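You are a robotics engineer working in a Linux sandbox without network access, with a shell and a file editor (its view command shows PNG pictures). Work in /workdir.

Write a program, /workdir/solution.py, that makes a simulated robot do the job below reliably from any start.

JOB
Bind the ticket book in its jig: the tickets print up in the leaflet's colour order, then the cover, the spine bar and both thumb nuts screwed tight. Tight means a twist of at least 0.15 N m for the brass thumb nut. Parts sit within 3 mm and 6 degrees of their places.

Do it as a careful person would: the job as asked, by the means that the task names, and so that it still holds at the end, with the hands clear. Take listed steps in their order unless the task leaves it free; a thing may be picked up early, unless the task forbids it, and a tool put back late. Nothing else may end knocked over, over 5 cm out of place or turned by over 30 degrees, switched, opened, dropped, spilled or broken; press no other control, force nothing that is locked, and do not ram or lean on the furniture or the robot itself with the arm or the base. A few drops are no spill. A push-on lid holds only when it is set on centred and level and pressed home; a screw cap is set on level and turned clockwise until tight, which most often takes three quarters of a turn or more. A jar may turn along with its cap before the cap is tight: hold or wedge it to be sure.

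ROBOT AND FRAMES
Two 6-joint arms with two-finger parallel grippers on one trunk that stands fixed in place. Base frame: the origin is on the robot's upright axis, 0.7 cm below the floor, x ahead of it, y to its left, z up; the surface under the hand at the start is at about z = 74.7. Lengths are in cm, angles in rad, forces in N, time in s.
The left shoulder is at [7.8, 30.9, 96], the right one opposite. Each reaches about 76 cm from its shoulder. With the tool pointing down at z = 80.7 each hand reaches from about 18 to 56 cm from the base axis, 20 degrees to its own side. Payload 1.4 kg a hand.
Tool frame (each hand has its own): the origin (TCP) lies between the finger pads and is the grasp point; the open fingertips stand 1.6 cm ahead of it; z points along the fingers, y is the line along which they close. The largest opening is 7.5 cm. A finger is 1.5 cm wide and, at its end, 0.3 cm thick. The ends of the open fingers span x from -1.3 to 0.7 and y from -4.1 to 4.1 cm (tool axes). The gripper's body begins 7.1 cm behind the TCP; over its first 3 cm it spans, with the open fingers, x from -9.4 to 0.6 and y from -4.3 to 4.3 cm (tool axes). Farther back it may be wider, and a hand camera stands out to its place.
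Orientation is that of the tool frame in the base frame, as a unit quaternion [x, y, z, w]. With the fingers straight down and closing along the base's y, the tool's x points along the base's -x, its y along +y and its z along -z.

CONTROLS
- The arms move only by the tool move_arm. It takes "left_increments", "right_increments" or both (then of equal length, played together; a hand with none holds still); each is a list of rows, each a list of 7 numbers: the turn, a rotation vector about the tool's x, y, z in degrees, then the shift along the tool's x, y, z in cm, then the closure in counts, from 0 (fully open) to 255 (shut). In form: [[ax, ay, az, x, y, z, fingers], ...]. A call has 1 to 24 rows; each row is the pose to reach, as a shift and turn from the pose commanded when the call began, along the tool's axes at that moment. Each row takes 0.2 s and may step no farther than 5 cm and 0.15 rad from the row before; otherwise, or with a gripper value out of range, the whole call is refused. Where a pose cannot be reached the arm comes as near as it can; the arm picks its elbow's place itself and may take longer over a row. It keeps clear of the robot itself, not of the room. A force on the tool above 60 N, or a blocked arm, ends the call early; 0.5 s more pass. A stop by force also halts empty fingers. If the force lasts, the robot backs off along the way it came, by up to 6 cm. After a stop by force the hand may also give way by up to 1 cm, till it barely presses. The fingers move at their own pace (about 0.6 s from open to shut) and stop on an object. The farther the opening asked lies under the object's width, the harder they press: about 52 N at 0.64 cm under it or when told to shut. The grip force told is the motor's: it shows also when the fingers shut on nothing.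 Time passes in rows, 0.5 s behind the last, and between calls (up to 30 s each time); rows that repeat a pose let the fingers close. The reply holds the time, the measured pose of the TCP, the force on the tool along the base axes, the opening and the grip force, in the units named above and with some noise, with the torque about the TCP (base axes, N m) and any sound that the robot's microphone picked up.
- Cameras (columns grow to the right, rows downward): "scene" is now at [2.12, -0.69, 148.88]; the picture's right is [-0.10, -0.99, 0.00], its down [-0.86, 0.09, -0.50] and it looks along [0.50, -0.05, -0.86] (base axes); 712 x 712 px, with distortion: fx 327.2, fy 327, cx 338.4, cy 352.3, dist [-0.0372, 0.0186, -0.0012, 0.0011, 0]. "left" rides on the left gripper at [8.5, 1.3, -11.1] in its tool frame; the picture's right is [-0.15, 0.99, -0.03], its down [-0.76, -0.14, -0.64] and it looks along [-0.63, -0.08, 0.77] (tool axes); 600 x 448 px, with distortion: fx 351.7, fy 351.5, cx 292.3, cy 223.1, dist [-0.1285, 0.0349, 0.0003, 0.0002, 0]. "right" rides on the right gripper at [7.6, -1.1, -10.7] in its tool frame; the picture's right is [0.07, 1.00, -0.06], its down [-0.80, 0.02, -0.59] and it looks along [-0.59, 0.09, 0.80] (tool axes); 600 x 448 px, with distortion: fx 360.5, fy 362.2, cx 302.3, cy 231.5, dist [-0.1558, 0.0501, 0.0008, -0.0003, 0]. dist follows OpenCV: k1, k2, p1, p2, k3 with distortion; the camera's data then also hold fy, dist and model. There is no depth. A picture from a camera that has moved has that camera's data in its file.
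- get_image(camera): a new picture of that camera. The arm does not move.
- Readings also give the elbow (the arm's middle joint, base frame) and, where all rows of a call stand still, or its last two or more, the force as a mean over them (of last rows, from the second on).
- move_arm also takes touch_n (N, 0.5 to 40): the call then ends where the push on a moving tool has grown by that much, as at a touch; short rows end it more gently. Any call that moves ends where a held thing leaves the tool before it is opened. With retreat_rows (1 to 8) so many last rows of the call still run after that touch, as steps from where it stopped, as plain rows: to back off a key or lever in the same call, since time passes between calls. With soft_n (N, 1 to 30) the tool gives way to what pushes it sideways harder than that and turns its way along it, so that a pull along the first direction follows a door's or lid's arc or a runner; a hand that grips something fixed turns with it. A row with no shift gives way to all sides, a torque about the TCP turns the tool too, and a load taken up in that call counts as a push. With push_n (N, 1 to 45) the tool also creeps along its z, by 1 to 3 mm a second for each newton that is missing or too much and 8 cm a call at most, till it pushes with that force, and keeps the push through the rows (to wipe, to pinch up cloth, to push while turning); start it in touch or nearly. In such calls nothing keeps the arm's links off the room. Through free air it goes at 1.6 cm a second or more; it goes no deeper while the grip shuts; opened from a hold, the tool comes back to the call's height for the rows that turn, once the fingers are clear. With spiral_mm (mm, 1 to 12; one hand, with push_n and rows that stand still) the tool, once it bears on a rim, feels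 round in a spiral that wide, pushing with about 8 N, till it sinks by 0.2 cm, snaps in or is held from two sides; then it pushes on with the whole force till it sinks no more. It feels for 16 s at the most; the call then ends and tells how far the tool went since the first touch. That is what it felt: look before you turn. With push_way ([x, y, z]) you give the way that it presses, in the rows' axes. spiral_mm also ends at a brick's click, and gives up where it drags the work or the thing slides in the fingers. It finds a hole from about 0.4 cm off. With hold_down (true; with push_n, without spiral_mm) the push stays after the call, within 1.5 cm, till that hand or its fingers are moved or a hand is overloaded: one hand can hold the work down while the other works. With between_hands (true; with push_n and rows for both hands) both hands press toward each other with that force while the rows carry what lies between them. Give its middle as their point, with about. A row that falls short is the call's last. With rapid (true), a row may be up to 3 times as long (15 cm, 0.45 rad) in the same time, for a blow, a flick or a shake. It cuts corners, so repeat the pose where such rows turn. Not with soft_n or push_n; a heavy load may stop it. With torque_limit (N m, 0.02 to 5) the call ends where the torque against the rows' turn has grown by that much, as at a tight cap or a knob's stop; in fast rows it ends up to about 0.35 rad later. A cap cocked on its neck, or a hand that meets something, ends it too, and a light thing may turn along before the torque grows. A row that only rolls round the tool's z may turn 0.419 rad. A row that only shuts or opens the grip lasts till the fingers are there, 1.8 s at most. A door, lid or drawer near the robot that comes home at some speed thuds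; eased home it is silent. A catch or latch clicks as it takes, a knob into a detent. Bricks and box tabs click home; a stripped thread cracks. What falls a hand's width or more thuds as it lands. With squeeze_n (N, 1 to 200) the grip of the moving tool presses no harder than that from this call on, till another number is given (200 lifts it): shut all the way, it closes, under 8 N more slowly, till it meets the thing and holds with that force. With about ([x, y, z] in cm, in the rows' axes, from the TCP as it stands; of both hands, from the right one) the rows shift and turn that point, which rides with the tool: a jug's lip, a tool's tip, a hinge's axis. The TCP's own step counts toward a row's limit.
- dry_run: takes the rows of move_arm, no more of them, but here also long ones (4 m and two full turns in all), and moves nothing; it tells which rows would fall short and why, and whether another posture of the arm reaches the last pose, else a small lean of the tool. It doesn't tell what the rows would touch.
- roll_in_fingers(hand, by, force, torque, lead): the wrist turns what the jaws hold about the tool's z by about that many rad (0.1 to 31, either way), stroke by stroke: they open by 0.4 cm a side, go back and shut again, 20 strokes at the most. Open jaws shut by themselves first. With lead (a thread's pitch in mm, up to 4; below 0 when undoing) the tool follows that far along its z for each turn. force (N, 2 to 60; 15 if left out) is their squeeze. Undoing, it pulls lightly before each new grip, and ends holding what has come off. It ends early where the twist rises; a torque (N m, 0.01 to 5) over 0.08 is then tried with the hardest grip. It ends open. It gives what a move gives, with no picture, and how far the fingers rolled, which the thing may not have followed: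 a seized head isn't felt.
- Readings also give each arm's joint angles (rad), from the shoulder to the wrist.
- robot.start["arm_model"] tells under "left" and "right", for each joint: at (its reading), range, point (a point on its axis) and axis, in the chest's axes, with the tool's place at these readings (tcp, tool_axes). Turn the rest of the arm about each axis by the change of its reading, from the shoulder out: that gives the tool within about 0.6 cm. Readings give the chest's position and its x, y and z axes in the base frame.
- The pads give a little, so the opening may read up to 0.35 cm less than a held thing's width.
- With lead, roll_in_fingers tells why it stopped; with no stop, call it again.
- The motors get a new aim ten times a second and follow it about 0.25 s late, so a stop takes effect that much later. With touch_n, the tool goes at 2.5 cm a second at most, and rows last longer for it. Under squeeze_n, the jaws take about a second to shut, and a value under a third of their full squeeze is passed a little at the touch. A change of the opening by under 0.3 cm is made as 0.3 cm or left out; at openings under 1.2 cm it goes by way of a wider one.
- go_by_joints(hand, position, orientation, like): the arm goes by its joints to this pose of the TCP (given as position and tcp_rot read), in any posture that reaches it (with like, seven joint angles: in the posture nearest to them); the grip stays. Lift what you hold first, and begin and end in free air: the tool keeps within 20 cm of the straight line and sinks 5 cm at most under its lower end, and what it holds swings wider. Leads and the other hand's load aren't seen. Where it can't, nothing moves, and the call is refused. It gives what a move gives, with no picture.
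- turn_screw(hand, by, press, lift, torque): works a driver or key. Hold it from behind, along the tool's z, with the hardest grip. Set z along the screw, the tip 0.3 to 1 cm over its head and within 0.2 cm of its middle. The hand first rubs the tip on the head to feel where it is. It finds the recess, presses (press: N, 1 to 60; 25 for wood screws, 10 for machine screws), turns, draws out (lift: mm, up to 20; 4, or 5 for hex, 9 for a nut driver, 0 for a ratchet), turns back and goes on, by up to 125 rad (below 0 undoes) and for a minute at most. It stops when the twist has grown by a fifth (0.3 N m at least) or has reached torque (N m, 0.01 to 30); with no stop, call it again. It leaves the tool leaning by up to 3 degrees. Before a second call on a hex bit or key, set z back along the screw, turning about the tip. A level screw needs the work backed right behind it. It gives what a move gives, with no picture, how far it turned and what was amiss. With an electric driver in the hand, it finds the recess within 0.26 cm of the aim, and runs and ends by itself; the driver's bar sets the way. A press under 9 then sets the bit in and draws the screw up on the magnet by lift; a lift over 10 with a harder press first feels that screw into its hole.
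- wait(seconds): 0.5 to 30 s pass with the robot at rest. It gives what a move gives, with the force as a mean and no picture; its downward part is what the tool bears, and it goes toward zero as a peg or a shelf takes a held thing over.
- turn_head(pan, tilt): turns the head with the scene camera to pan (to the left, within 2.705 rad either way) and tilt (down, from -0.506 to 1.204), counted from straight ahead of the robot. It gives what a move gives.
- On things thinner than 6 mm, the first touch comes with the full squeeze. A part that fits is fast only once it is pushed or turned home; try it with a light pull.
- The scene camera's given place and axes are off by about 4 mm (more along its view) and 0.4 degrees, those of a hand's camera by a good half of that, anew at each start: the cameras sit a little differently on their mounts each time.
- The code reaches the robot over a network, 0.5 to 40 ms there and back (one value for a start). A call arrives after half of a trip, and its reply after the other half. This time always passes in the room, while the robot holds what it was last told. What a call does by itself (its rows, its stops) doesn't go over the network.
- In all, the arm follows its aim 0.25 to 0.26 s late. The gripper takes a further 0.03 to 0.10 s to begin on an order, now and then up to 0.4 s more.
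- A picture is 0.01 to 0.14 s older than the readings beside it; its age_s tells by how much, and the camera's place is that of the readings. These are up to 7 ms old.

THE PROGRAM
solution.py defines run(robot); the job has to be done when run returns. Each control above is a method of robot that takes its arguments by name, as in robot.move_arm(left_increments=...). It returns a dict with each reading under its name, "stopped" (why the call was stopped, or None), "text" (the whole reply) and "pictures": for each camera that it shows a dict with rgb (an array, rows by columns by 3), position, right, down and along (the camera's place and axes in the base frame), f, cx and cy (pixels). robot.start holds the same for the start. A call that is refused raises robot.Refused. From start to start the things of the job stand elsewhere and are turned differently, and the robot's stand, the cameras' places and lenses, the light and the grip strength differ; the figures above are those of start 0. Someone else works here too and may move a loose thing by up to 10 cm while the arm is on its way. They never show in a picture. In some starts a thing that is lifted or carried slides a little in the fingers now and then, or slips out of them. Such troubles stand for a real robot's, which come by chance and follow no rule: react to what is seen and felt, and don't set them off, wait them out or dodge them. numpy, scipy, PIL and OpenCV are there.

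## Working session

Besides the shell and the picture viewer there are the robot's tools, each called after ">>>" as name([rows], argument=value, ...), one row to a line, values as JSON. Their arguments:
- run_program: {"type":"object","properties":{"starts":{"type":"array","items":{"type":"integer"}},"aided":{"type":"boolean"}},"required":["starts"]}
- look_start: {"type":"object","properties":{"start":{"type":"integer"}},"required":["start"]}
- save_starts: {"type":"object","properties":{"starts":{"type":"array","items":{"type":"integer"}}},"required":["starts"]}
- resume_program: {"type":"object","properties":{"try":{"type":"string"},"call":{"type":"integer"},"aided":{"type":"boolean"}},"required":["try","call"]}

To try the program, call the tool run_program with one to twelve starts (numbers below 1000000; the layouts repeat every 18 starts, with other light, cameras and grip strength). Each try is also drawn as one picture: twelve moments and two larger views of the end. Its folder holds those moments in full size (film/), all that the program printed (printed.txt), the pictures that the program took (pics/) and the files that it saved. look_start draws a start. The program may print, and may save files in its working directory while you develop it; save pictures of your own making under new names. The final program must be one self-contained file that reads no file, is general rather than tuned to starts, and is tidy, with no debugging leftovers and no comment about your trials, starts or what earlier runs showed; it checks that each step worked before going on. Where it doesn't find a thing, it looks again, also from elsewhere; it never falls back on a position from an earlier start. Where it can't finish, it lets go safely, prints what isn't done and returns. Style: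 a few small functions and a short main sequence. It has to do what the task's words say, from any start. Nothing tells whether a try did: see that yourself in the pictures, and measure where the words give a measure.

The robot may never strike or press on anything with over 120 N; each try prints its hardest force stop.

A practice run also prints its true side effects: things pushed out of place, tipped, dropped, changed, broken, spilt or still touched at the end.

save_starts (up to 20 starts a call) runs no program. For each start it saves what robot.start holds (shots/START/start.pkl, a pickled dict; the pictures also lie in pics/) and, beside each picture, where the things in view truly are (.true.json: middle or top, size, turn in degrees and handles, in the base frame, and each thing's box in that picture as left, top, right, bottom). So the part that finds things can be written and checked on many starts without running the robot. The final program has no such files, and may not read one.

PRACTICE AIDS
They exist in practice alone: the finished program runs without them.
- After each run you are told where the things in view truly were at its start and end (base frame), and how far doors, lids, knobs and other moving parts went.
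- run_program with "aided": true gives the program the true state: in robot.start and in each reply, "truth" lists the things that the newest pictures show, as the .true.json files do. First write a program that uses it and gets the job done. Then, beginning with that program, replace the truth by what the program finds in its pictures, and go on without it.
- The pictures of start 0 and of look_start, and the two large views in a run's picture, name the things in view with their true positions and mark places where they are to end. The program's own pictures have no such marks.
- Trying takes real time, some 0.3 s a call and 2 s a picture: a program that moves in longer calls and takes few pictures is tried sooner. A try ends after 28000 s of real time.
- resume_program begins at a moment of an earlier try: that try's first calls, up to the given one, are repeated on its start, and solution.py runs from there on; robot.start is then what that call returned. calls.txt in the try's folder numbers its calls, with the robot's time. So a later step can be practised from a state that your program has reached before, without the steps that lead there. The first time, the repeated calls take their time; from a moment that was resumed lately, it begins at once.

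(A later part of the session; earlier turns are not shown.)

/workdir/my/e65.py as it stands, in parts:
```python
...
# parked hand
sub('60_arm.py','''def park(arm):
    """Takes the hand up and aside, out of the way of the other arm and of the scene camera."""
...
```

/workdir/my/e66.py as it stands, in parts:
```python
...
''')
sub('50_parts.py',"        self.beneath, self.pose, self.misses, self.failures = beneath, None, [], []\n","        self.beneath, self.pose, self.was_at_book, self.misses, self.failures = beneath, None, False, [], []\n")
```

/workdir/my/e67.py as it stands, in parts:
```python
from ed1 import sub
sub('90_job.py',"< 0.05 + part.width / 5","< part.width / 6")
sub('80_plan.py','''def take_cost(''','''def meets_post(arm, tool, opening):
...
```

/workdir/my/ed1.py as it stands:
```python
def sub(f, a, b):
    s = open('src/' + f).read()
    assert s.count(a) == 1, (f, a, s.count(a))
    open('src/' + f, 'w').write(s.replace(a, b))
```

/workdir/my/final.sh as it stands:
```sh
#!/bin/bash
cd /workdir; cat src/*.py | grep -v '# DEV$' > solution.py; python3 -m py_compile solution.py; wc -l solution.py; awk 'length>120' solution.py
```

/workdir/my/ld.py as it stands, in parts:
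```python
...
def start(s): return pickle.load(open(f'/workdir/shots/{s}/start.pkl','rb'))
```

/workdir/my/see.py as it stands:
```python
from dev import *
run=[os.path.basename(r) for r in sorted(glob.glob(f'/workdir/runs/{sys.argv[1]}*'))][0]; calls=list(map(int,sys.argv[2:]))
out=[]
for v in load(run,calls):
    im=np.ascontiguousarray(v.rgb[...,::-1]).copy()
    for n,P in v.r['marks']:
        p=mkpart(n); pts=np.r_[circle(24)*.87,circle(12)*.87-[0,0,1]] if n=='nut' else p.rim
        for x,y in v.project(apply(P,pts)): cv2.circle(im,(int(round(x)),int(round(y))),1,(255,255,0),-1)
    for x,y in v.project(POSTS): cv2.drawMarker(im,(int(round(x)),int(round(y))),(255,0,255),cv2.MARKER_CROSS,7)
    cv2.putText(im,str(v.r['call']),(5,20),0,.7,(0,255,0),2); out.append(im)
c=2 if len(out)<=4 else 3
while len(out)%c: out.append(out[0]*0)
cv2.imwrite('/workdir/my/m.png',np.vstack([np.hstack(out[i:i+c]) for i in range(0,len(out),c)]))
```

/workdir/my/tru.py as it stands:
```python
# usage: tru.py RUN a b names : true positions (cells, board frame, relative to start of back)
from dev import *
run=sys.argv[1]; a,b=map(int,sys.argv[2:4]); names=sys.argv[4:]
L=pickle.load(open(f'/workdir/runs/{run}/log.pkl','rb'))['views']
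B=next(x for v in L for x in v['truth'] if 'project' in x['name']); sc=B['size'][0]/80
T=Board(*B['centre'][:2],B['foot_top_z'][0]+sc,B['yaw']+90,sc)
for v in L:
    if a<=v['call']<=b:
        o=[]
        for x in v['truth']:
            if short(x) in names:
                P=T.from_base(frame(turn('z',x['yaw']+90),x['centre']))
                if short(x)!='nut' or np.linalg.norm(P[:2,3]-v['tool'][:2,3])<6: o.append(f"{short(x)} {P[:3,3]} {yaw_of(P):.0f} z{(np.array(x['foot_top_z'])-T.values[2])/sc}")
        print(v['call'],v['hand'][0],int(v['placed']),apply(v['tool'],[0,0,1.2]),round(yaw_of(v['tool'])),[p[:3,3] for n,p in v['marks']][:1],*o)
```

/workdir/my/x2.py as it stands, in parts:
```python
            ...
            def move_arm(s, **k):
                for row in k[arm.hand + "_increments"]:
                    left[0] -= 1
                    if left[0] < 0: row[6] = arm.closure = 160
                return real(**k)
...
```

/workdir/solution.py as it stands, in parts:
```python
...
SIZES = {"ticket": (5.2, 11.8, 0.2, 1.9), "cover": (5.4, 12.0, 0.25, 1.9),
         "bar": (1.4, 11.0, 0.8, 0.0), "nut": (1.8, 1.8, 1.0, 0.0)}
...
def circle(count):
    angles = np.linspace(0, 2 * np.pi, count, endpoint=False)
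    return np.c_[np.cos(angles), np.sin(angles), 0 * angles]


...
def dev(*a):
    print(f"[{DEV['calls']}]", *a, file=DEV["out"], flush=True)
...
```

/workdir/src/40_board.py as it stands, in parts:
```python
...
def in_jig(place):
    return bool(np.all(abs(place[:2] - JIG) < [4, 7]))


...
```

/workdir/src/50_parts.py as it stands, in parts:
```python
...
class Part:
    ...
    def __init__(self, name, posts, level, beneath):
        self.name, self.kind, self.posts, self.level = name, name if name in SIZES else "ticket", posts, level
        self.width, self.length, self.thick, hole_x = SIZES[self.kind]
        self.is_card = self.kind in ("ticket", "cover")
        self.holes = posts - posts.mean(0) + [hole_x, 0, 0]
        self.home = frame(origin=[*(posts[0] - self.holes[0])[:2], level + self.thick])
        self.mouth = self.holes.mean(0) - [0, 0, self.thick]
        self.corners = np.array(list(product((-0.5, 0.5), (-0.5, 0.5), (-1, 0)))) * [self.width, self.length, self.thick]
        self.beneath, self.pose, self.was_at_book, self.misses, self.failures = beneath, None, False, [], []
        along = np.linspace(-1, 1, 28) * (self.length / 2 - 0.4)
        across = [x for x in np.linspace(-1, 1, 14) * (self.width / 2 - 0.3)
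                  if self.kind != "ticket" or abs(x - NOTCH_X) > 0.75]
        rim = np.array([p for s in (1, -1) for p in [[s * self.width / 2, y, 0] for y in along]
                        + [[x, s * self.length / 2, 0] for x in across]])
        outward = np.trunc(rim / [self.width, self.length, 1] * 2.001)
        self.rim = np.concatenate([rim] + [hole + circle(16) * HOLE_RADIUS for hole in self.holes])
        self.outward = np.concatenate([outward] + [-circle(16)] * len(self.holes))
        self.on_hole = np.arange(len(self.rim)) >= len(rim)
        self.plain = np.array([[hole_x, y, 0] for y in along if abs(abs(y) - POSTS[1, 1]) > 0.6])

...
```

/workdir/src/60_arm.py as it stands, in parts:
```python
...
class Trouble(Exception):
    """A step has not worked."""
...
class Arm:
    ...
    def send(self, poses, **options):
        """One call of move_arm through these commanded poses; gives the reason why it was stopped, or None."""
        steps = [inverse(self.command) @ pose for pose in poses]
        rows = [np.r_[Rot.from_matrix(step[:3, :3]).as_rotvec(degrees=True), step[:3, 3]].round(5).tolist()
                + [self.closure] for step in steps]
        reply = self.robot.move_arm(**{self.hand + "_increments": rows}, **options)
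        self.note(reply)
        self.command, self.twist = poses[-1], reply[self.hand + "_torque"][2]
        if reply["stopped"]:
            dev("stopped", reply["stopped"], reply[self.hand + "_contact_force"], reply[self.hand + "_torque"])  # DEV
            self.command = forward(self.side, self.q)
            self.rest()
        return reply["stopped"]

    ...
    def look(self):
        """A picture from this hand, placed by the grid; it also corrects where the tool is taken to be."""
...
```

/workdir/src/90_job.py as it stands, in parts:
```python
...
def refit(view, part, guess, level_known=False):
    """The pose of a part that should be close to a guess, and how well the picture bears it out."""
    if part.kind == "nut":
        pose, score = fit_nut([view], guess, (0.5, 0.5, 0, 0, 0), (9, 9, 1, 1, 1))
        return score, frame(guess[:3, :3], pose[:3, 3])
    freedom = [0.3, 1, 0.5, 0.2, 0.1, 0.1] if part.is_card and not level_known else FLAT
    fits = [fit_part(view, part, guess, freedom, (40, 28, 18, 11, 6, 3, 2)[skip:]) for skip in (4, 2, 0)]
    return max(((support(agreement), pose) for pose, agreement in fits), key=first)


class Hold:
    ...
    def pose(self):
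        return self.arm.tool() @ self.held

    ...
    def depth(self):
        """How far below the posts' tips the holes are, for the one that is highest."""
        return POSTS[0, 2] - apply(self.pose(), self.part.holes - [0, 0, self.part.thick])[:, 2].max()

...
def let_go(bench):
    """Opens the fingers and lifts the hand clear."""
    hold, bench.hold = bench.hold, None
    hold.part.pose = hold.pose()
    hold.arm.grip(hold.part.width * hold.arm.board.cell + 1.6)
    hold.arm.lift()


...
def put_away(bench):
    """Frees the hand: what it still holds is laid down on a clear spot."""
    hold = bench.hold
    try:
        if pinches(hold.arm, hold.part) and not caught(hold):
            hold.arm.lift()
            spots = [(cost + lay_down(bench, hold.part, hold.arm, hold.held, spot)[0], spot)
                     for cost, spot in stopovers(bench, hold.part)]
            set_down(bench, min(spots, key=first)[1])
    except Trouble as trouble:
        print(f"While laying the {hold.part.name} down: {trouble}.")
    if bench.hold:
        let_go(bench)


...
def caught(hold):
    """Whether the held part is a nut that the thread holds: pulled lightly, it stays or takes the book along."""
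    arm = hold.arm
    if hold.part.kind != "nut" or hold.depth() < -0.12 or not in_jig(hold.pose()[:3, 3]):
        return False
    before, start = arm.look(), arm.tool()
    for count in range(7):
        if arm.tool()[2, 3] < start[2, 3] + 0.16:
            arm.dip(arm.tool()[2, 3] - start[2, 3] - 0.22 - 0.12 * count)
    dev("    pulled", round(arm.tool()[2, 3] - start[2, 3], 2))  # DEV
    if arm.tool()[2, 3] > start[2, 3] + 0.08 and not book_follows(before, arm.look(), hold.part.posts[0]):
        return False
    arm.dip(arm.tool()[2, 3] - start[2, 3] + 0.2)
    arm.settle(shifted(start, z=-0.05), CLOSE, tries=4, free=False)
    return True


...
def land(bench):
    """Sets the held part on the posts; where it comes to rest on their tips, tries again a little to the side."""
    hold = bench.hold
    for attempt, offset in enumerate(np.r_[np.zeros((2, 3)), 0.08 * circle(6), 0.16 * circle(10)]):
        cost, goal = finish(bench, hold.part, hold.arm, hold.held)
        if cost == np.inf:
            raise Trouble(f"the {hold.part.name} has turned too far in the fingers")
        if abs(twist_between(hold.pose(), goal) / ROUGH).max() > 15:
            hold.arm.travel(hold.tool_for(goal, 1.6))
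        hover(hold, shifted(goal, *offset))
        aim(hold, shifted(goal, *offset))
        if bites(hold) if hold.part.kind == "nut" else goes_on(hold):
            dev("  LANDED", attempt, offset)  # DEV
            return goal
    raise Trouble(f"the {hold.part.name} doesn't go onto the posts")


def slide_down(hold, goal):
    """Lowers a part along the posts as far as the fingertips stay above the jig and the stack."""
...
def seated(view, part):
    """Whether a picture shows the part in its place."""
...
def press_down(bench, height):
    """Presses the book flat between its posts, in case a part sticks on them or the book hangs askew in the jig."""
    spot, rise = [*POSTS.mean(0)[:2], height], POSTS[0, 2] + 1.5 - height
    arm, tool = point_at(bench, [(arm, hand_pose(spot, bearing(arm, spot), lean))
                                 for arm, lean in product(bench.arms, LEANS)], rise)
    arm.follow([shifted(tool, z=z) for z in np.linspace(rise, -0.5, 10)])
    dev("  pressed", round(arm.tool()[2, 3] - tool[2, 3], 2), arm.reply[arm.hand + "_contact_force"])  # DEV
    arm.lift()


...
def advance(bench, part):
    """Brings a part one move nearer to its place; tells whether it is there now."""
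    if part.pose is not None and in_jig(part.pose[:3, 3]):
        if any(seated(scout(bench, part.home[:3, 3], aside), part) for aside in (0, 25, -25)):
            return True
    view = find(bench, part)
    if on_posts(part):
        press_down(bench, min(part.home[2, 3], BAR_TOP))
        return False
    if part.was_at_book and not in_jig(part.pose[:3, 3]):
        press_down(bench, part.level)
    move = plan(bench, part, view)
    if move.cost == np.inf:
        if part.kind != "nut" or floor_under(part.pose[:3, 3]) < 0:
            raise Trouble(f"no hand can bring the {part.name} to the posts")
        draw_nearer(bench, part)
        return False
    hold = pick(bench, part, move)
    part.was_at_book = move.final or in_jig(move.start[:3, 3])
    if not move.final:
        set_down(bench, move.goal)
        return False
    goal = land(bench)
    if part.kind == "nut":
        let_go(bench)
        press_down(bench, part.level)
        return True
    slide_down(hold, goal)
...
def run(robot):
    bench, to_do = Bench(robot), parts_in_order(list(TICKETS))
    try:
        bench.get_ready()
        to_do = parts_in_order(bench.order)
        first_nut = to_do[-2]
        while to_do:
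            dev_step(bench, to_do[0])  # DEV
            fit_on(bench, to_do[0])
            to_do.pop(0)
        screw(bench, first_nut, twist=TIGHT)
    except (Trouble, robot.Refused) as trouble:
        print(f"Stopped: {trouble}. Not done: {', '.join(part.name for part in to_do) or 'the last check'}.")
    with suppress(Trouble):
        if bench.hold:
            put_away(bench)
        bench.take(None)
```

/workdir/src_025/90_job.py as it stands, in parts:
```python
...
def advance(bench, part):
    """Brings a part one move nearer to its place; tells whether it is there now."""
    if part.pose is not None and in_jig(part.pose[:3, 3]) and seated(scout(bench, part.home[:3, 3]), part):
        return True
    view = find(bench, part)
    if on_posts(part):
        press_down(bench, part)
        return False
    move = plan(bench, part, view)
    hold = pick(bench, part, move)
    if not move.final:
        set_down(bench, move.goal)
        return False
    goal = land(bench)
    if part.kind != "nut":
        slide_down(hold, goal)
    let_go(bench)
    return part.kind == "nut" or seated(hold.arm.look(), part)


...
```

```bash
cd /workdir; awk -F'[][]' '$2>=620 && $2<=782' runs/032_start31/dev.txt | grep -v "nut measured\|held" | cut -c1-130; cd my; python3 tru.py 032_start31 615 790 back nut | sed 's/\[\]//; s/\[array([^)]*)\]//' | cut -c1-200
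```

```text
[621]     depth 0.25 (6.87 -3.64 4.92 yaw 20.1 tilt 0.9) [-1.8, -0.8, 1.9]
[622]   turned (6.90 -3.61 5.00 yaw 0.7 tilt 0.4) 1.63 [-11.7, -6.6, -0.6] 0.07
[622]   LANDED 0 [0. 0. 0.]
[624] LIFTED [-0.06 -0.    0.6  -0.06  0.21  0.05]
[627]   point at right 0.6 (6.62 -0.20 5.16 yaw 35.0 tilt 12.0)
[632]   pressed -0.13 [6.3, 4.7, 3.7]
[644]   turned (6.91 -3.70 5.00 yaw -139.9 tilt 0.7) 1.66 [-2.0, -1.2, 1.4] 0.07
[655]   turned (6.49 -4.14 4.84 yaw -140.1 tilt 1.6) 1.56 [-3.2, -2.1, 0.3] 0.07
[664]   turned (6.61 -4.05 4.97 yaw -140.1 tilt 1.1) 1.56 [-5.4, -2.3, 0.5] 0.08
[676]   turned (6.90 -4.01 5.02 yaw -140.1 tilt 1.0) 1.56 [-6.4, -3.0, 0.5] 0.09
[685]   turned (6.82 -4.00 4.97 yaw -139.9 tilt 1.2) 1.63 [2.5, 1.8, 1.5] 0.07
[697]   turned (6.92 -3.90 5.02 yaw -140.4 tilt 1.2) 1.63 [-3.7, -1.9, 0.8] 0.09
[706]   turned (6.71 -4.02 5.04 yaw -140.0 tilt 1.2) 1.56 [-4.1, -2.3, 1.2] 0.1
[715]   turned (6.88 -4.01 5.03 yaw -140.2 tilt 0.9) 1.56 [-4.6, -4.3, 1.4] 0.05
[726]   turned (6.78 -3.97 4.99 yaw -140.0 tilt 0.8) 1.63 [-0.6, -1.3, 2.4] 0.08
[735]   turned (6.77 -3.90 4.99 yaw -140.1 tilt 0.9) 1.63 [0.5, 0.3, 2.3] 0.03
[744]   turned (6.75 -3.95 5.06 yaw -140.0 tilt 1.1) 1.54 [-2.6, -1.7, 1.6] 0.05
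[753]   turned (6.84 -3.82 5.09 yaw -139.9 tilt 1.0) 1.56 [-3.3, -1.3, 2.5] 0.09
[762]   turned (5.84 -3.17 4.79 yaw -139.4 tilt 1.8) 1.56 [-5.3, -0.8, -0.5] 0.1
[777]   UNSETTLED [-0.14  0.18 -0.11 -0.08  0.43  0.18]
[779] TROUBLE the nut isn't on its post
615 r 1 [ 7.14 -3.8   5.06] 110  nut [ 6.82 -3.43  5.05] 45 z[4.45 5.56] back [ 4.78 -0.02  2.43] -0 z[0.72 4.15]
617 r 1 [ 7.12 -3.82  5.06] 110  nut [ 6.82 -3.43  5.05] 45 z[4.45 5.56] back [ 4.78 -0.02  2.43] -0 z[0.72 4.15]
619 r 1 [ 7.14 -3.85  5.07] 110  nut [ 6.84 -3.53  5.05] 45 z[4.45 5.56] back [ 4.78 -0.02  2.43] -0 z[0.72 4.15]
621 r 1 [ 7.01 -4.01  4.43] 110  nut [ 6.65 -3.66  4.45] 44 z[3.94 4.95] back [ 4.78 -0.02  2.43] -0 z[0.72 4.15]
624 r 1 [ 6.84 -4.    5.1 ] 91  nut [ 6.65 -3.66  5.05] 24 z[4.55 5.56] back [ 4.78 -0.02  3.14] -1 z[1.32 4.85]
631 r 1 [ 6.18 -0.05  4.85] 36  nut [ 7.15 -3.59  4.45] 24 z[3.74 5.05] back [5.08 0.01 2.73] -1 z[0.61 4.85]
638 r 1 [ 6.72 -3.62  5.53] 114  nut [ 7.15 -3.59  4.45] 24 z[3.74 5.05] back [5.08 0.01 2.73] -1 z[0.61 4.85]
649 r 1 [ 7.26 -4.15  5.3 ] 113  nut [ 6.85 -3.63  4.45] -144 z[3.74 5.15] back [ 4.68 -0.04  2.73] -1 z[0.72 4.85]
660 r 1 [ 7.17 -3.72  5.27] 114  nut [ 6.34 -3.59  4.45] 61 z[3.84 5.15] back [4.17 0.   2.83] -0 z[0.72 4.95]
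669 r 1 [ 7.12 -3.85  5.26] 114  nut [ 7.05 -3.61  4.35] -117 z[3.64 4.95] back [ 4.88 -0.01  2.73] -0 z[0.61 4.85]
681 r 1 [ 7.24 -3.76  5.12] 114  nut [ 6.65 -3.66  4.35] 64 z[3.64 5.05] back [4.57 0.05 2.83] -1 z[0.72 4.85]
690 r 1 [ 7.09 -3.95  5.21] 114  nut [ 6.65 -3.66  4.35] -106 z[3.64 4.95] back [4.57 0.05 2.83] -0 z[0.72 4.85]
702 r 1 [ 7.05 -3.84  5.26] 114  nut [ 6.75 -3.64  4.25] 94 z[3.64 4.85] back [4.57 0.05 2.83] -1 z[0.72 4.85]
711 r 1 [ 7.14 -3.88  5.24] 114  nut [ 7.05 -3.61  4.15] -72 z[3.54 4.85] back [4.98 0.   2.73] -0 z[0.61 4.85]
720 r 1 [ 7.17 -3.92  5.2 ] 114  nut [ 6.65 -3.66  4.15] 109 z[3.54 4.85] back [4.57 0.05 2.83] -1 z[0.72 4.85]
731 r 1 [ 7.09 -3.88  5.1 ] 114  nut [ 6.54 -3.57  4.15] -60 z[3.54 4.85] back [4.47 0.04 2.83] -1 z[0.72 4.95]
740 r 1 [ 7.13 -3.87  5.22] 114  nut [ 6.65 -3.66  4.15] 140 z[3.44 4.75] back [4.57 0.05 2.83] -1 z[0.72 4.85]
749 r 1 [ 7.25 -3.77  5.28] 114  nut [ 6.65 -3.66  4.04] -27 z[3.44 4.75] back [4.57 0.05 2.83] -1 z[0.72 4.85]
758 r 1 [ 7.07 -3.87  5.2 ] 114  nut [ 6.34 -3.59  4.25] 154 z[3.54 4.85] back [4.17 0.   3.14] 2 z[0.72 5.66]
767 r 1 [ 7.21 -3.73  5.19] 114  nut [ 4.06 -3.26  4.15] -51 z[3.44 4.85] back [5.62 0.59 2.83] -48 z[0.31 5.46]
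783 r 1 [ 4.25 -5.14 11.37] 33  nut [ 3.71 -2.9   4.15] -66 z[3.44 4.75] nut [ 2.41 -8.85  0.41] -49 z[0.01 0.92] back [5.38 0.86 2.83] -49 z[0.31 5.46]
786 r 1 [ 6.28 -8.14  9.93] 31  nut [ 2.41 -8.85  0.41] -49 z[0.01 0.92] back [5.38 0.86 2.83] -49 z[0.31 5.46]
789 r 1 [ 3.61 -3.64 11.36] 31  nut [ 3.71 -2.9   4.15] -66 z[3.44 4.75] nut [ 2.41 -8.85  0.41] -49 z[0.01 0.92] back [5.38 0.86 2.83] -49 z[0.31 5.46]
```

```bash
cd /workdir; cat > my/e68.py <<'E'
from ed1 import sub
f='90_job.py'
sub(f,'''    if part.was_at_book and not in_jig(part.pose[:3, 3]):
        press_down(bench, part.level)
''','')
sub(f,'''    part.was_at_book = move.final or in_jig(move.start[:3, 3])
''','')
sub(f,'''    if part.kind == "nut":
        let_go(bench)
        press_down(bench, part.level)
        return True
    slide_down(hold, goal)
    let_go(bench)
    return seated(hold.arm.look(), part)
''','''    if part.kind != "nut":
        slide_down(hold, goal)
    let_go(bench)
    return part.kind == "nut" or seated(hold.arm.look(), part)
''')
sub(f,'"""Presses the book flat between its posts, in case a part sticks on them or the book hangs askew in the jig."""','"""Pushes a part that has stuck on the posts down to a height, between the posts."""')
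sub(f,"hold.depth() < -0.12","hold.depth() < -0.3")
sub('50_parts.py',"        self.beneath, self.pose, self.was_at_book, self.misses, self.failures = beneath, None, False, [], []\n","        self.beneath, self.pose, self.misses, self.failures = beneath, None, [], []\n")
E
PYTHONPATH=my python3 my/e68.py; grep -h "NOT placed" runs/032_start39/dev.txt runs/032_start38/dev.txt; sed -n '/^def locate_on_grid/,$p' src/20_grid.py; cd my; python3 see.py 032_start39 $(grep "NOT placed" ../runs/032_start39/dev.txt | sed 's/^\[\([0-9]*\).*/\1/' | sed -n '1p;2p;3p;7p')
```

```text
[829]   view NOT placed None
[831]   view NOT placed None
[1181]   view NOT placed None
[1221]   view NOT placed 0.7289719626168224
[1248]   view NOT placed 0.7328990228013029
[1277]   view NOT placed 0.7461300309597523
[1322]   view NOT placed None
[521]   view NOT placed 0.3992015968063872
def locate_on_grid(view, doubt):
    """Corrects view.pose, a guess good to about `doubt` cells, by the grid; tells whether that worked."""
    view.bare, view.board_colour = board_pixels(view)
    if view.bare.sum() < 5000:
        return False
    pixels, ways, strength = line_points(view, view.bare)
    if len(pixels) < 300:
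        return False
    rays = view.rays(pixels)
    steep = rays @ view.pose[2, :3] < -0.5
    if steep.sum() < 300:
        return False
    normals = unit(np.cross(rays, view.rays(pixels + ways)))[steep]
    rotation, marks, aligned = grid_rotation(view.pose[:3, :3], normals)
    rays, marks, strength = rays[steep][aligned], marks[aligned], strength[steep][aligned]
    if min(marks.sum(), (1 - marks).sum()) < 60:
        return False
    pose, distance = grid_phase(frame(rotation, view.pose[:3, 3]), rays, marks)
    for radius, width in ((6, 2), (6, 1.5), (8, 1.5), (11, 1.5), (15, 1.5), (20, 1), (40, 1), (40, 0.7), (40, 0.7)):
        spots, error, gradient = grid_offsets(pose, rays, marks)
        weight = (distance < radius) / (1 + (error * view.lens[0, 0] / width) ** 2)
        pose = nudged(pose, np.linalg.lstsq(gradient * weight[:, None], -error * weight, rcond=None)[0])
    hits = abs(error) * view.lens[0, 0] < 0.8
    view.debug = dict(n=len(hits), frac=hits.mean(), spots=spots, marks=marks, strength=strength, hits=hits)  # DEV
    if hits.mean() < 0.7 or min(marks[hits].sum(), (1 - marks[hits]).sum()) < 50:
        return False
    scores = heavy_line_scores(spots[hits], marks[hits], strength[hits])
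    view.debug["scores"] = scores  # DEV
    shifts = np.arange(-3, 4)
    for k in (0, 1):
        cost = ((pose[k, 3] + shifts - view.pose[k, 3]) / doubt) ** 2 - 40 * scores[k, shifts % 5]
        pose[k, 3] += shifts[cost.argmin()]
    view.pose = pose
    return True
```

View /workdir/my/m.png

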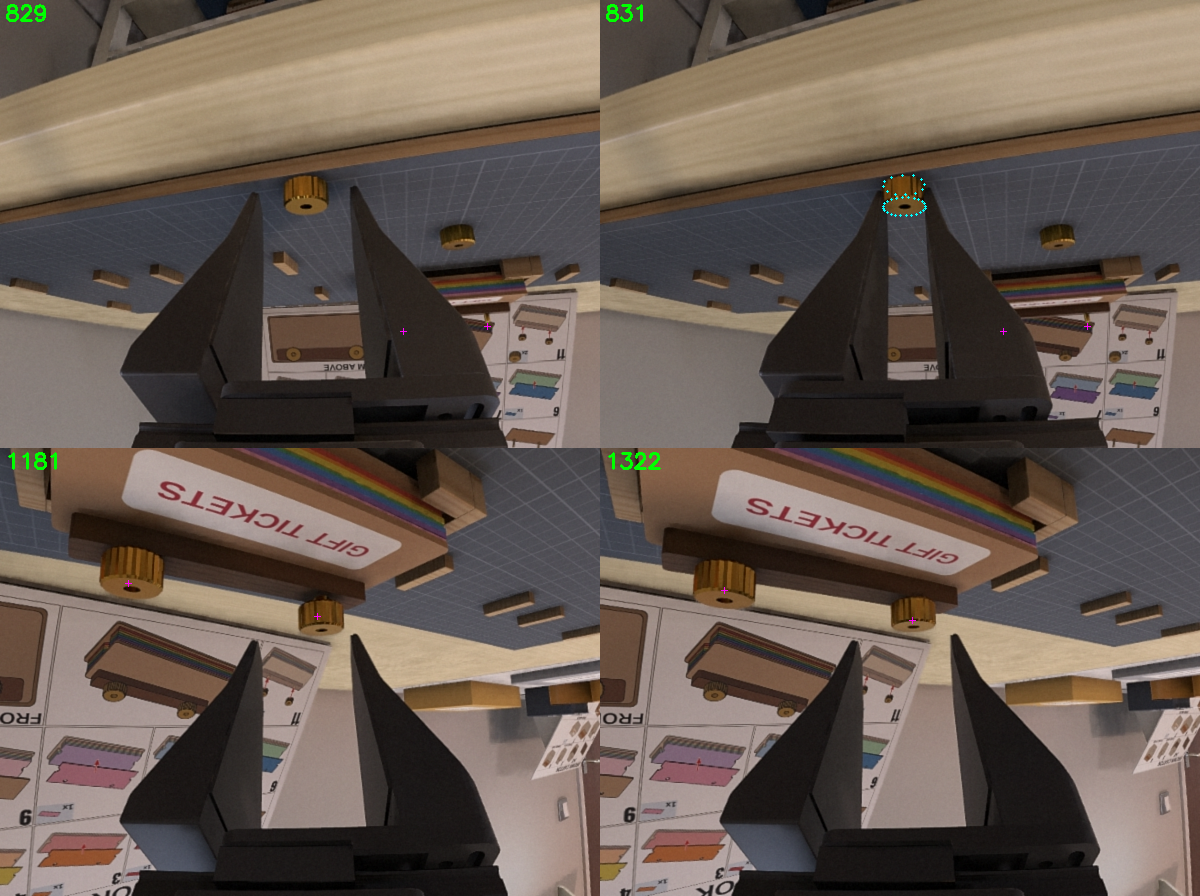

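```bash
cd /workdir; cat > my/e69.py <<'E'
from ed1 import sub
sub('60_arm.py','''        reply = self.robot.move_arm(**{self.hand + "_increments": rows}, **options)
''','''        try:
            reply = self.robot.move_arm(**{self.hand + "_increments": rows}, **options)
        except self.robot.Refused as refusal:
            raise Trouble(f"a move was refused ({refusal})") from None
''')
sub('90_job.py',"except (Trouble, robot.Refused) as trouble:","except Trouble as trouble:")
sub('50_parts.py','''        self.corners = np.array(list(product((-0.5, 0.5), (-0.5, 0.5), (-1, 0)))) * [self.width, self.length, self.thick]''','''        self.corners = np.array(list(product((-0.5, 0.5), (-0.5, 0.5), (-1, 0)))) * SIZES[self.kind][:3]''')
E
PYTHONPATH=my python3 my/e69.py; my/final.sh; grep -n "dev\b\|dev_\|DEV\|debug\|open(" solution.py; python3 - <<'E'
import ast,collections
t=ast.parse(open('/workdir/solution.py').read())
load=collections.Counter(); 
for n in ast.walk(t):
    if isinstance(n,ast.Name) and isinstance(n.ctx,ast.Load): load[n.id]+=1
    if isinstance(n,ast.Attribute) and isinstance(n.ctx,ast.Load): load[n.attr]+=1
for n in ast.walk(t):
    if isinstance(n,(ast.FunctionDef,ast.ClassDef)) and not load[n.name]: print('unused def',n.name)
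    if isinstance(n,ast.Attribute) and isinstance(n.ctx,ast.Store) and not load[n.attr]: print('unused attr',n.attr,n.lineno)
    if isinstance(n,ast.alias) and not load[n.asname or n.name]: print('unused import',n.name)
    if isinstance(n,ast.FunctionDef):
        l={x.id for x in ast.walk(n) if isinstance(x,ast.Name) and isinstance(x.ctx,ast.Load)}
        for x in ast.walk(n):
            if isinstance(x,ast.Name) and isinstance(x.ctx,ast.Store) and x.id not in l and x.id!='_': print('unused local',n.name,x.id)
            if isinstance(x,ast.arg) and x.arg not in l: print('unused arg',n.name,x.arg)
for n in t.body:
    if isinstance(n,ast.Assign):
        for x in ast.walk(n.targets[0]):
            if isinstance(x,ast.Name) and not load[x.id]: print('unused const',x.id)
import builtins
defs={n.name for n in ast.walk(t) if isinstance(n,(ast.FunctionDef,ast.ClassDef))}|{x.id for x in ast.walk(t) if isinstance(x,ast.Name) and isinstance(x.ctx,ast.Store)}|{x.arg for x in ast.walk(t) if isinstance(x,ast.arg)}|{(n.asname or n.name) for n in ast.walk(t) if isinstance(n,ast.alias)}|{n.name for n in ast.walk(t) if isinstance(n,ast.ExceptHandler)}
print('undefined',{x.id for x in ast.walk(t) if isinstance(x,ast.Name)}-defs-set(dir(builtins)))
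E
sed -n '/^def fit_nut/,$p' src/55_find.py | grep -v '# DEV$'
```

```text
1696 solution.py
unused local land attempt
unused def run
unused def __init__
unused def __init__
unused def __init__
unused def __init__
unused def __init__
unused def __init__
undefined set()
def fit_nut(views, guess, reach, counts, hole=0.0):
    """Fits a nut's middle, tilt and way of tilt to its outline; gives its pose and how clear the outline is.

    `hole` is the weight of the hole, which tells a nut on its face from one on its rim."""
    images = [brassiness(view) for view in views]

    def clearness(candidates, gap):
        tilt, way = np.radians(candidates[:, 3:].T)
        axes, total = np.c_[np.sin(tilt) * np.sin(way), -np.sin(tilt) * np.cos(way), np.cos(tilt)], 0
        for view, image in zip(views, images):
            pixels, outward = nut_outline(view, candidates[:, :3], axes)
            fall = sample(image, pixels - gap * outward) - sample(image, pixels + gap * outward)
            total += np.tanh(fall / 0.35).mean(1) + (hole and hole * hole_darkness(view, candidates[:, :3], axes))
        return total / len(views)

    tilt = np.degrees(np.arctan2(guess[2, 1], guess[2, 2]))
    values = np.r_[apply(guess, [0, 0, -0.5]), tilt, np.degrees(np.arctan2(guess[1, 0], guess[0, 0]))]
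    values, _ = best_on_lattice(lambda c: clearness(c, 0.22), values, reach, counts, 2)
    values, score = best_on_lattice(lambda c: clearness(c, 0.09), values, np.minimum(reach, [0.15] * 3 + [12, 20]),
                                    np.minimum(counts, 5), 3)
    return frame(turn("z", values[4]) @ turn("x", values[3]), values[:3]) @ frame(origin=[0, 0, 0.5]), score


# ---------------------------------------------------------------- the leaflet

def leaflet_pixels(view, stances, spots):
    """Pixels of spots on the leaflet (cm to the right and up) for stances: its foot, yaw and lean."""
    yaw, lean = np.radians(stances[:, 3:].T)
    right = np.c_[np.sin(yaw), -np.cos(yaw), 0 * yaw]
    up = np.c_[np.cos(yaw) * np.sin(lean), np.sin(yaw) * np.sin(lean), np.cos(lean)]
    return view.project(stances[:, None, :3] + spots[:, :1] * right[:, None] + spots[:, 1:] * up[:, None])


def read_leaflet(view, board):
    """The ticket colours in the order of the leaflet's panels, and its pose in the base frame; or None."""
    view.pose = view.read
    panels = np.array([[8.05 * (i % 5 - 2), 22.4 - 8.5 * (i // 5)] for i in range(1, 9)])
    steps = np.array([[-2, 0.4, -1, 2.3], [2, -0.4, 2, 1.6], [-2, -1.8, -2.5, -3.7], [2, -2.6, 4, -1],
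                      [-2.3, 0.3, -4.1, 0.6], [2.2, -0.4, 3.9, 0.3]])
    drawings = np.array([[-8, 5, -11, 6], [0, 4, 3, 3], [-4, 4, -7, 1.5], [-4, 6, 0, 8.3], [6, 5, 3.3, 5],
                         [18, 3, 20.4, 3], [18, 7, 17, 8.7], [-16, 21, -16, 24.5], [16.3, 14.4, 16.3, 16]])
    pairs = np.concatenate([np.tile(panel, 2) + steps for panel in panels] + [drawings] * 3)
    paper = blur(view.log, 0.7).min(2)

    def contrast(stances):
        inked, blank = (sample(paper, leaflet_pixels(view, stances, spots)) for spots in (pairs[:, :2], pairs[:, 2:]))
        return np.tanh((blank - inked) / 0.4).mean(1)

    start = [*board.to_base(frame(origin=(24, 0, 1)))[:3, 3], board.values[3], 33]
    stance, _ = best_on_lattice(contrast, start, (12, 26, 0, 24, 0), (21, 45, 1, 13, 1), 2)
    stance, score = best_on_lattice(contrast, stance, (1.5, 1, 2, 2, 6), (5,) * 5, 3)
    costs = []
    for panel in panels[:len(TICKETS)]:
        ticket, blank = (np.median(sample(view.shade, leaflet_pixels(view, stance[None], panel + spots))[0], 0)
                         for spots in (np.linspace([-2, 0.5], [2, -0.3], 9), np.linspace([-2, 2.4], [2, 1.8], 9)))
        costs.append([colour_gap(describe_colour(ticket - blank), colour) for colour in TICKETS.values()])
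    panel, ticket = linear_sum_assignment(np.square(costs))
    if score < 0.7 or np.array(costs)[panel, ticket].max() > 2:
        return None
    return [list(TICKETS)[i] for i in ticket], frame(turn("z", stance[3]) @ turn("y", stance[4]), stance[:3])
```

```bash
cd /workdir; cat > my/e70.py <<'E'
from ed1 import sub
sub('90_job.py',"for attempt, offset in enumerate(np.r_[np.zeros((2, 3)), 0.08 * circle(6), 0.16 * circle(10)]):","for offset in np.r_[np.zeros((2, 3)), 0.08 * circle(6), 0.16 * circle(10)]:")
sub('90_job.py','dev("  LANDED", attempt, offset)','dev("  LANDED", int(np.linalg.norm(offset) * 100), offset)')
E
PYTHONPATH=my python3 my/e70.py; my/final.sh; cp solution.py my/final_033.py; cp -r src src_033; sed -n '/^def advance/,$p' solution.py
```

```text
1696 solution.py
def advance(bench, part):
    """Brings a part one move nearer to its place; tells whether it is there now."""
    if part.pose is not None and in_jig(part.pose[:3, 3]):
        if any(seated(scout(bench, part.home[:3, 3], aside), part) for aside in (0, 25, -25)):
            return True
    view = find(bench, part)
    if on_posts(part):
        press_down(bench, min(part.home[2, 3], BAR_TOP))
        return False
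    move = plan(bench, part, view)
    if move.cost == np.inf:
        if part.kind != "nut" or floor_under(part.pose[:3, 3]) < 0:
            raise Trouble(f"no hand can bring the {part.name} to the posts")
        draw_nearer(bench, part)
        return False
    hold = pick(bench, part, move)
    if not move.final:
        set_down(bench, move.goal)
        return False
    goal = land(bench)
    if part.kind != "nut":
        slide_down(hold, goal)
    let_go(bench)
    return part.kind == "nut" or seated(hold.arm.look(), part)


def fit_on(bench, part):
    """Puts one part on the book, starting again from wherever it lies if a step fails."""
    for _ in range(MOST_MOVES):
        try:
            if advance(bench, part):
                return screw(bench, part) if part.kind == "nut" else None
        except Trouble as trouble:
            print(f"Trying again: {trouble}.")
            if bench.hold:
                put_away(bench)
    raise Trouble(f"the {part.name} can't be fitted")


def parts_in_order(colours):
    parts, level = [], BACK_TOP
    for name in colours + ["cover", "bar"]:
        parts.append(Part(name, POSTS, level, parts[-1].name if parts else "back"))
        level += parts[-1].thick
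    return parts + [Part("nut", post[None], level, "bar") for post in POSTS]


def run(robot):
    bench, to_do = Bench(robot), parts_in_order(list(TICKETS))
    try:
        bench.get_ready()
        to_do = parts_in_order(bench.order)
        first_nut = to_do[-2]
        while to_do:
            fit_on(bench, to_do[0])
            to_do.pop(0)
        screw(bench, first_nut, twist=TIGHT)
    except Trouble as trouble:
        print(f"Stopped: {trouble}. Not done: {', '.join(part.name for part in to_do) or 'the last check'}.")
    with suppress(Trouble):
        if bench.hold:
            put_away(bench)
        bench.take(None)
```

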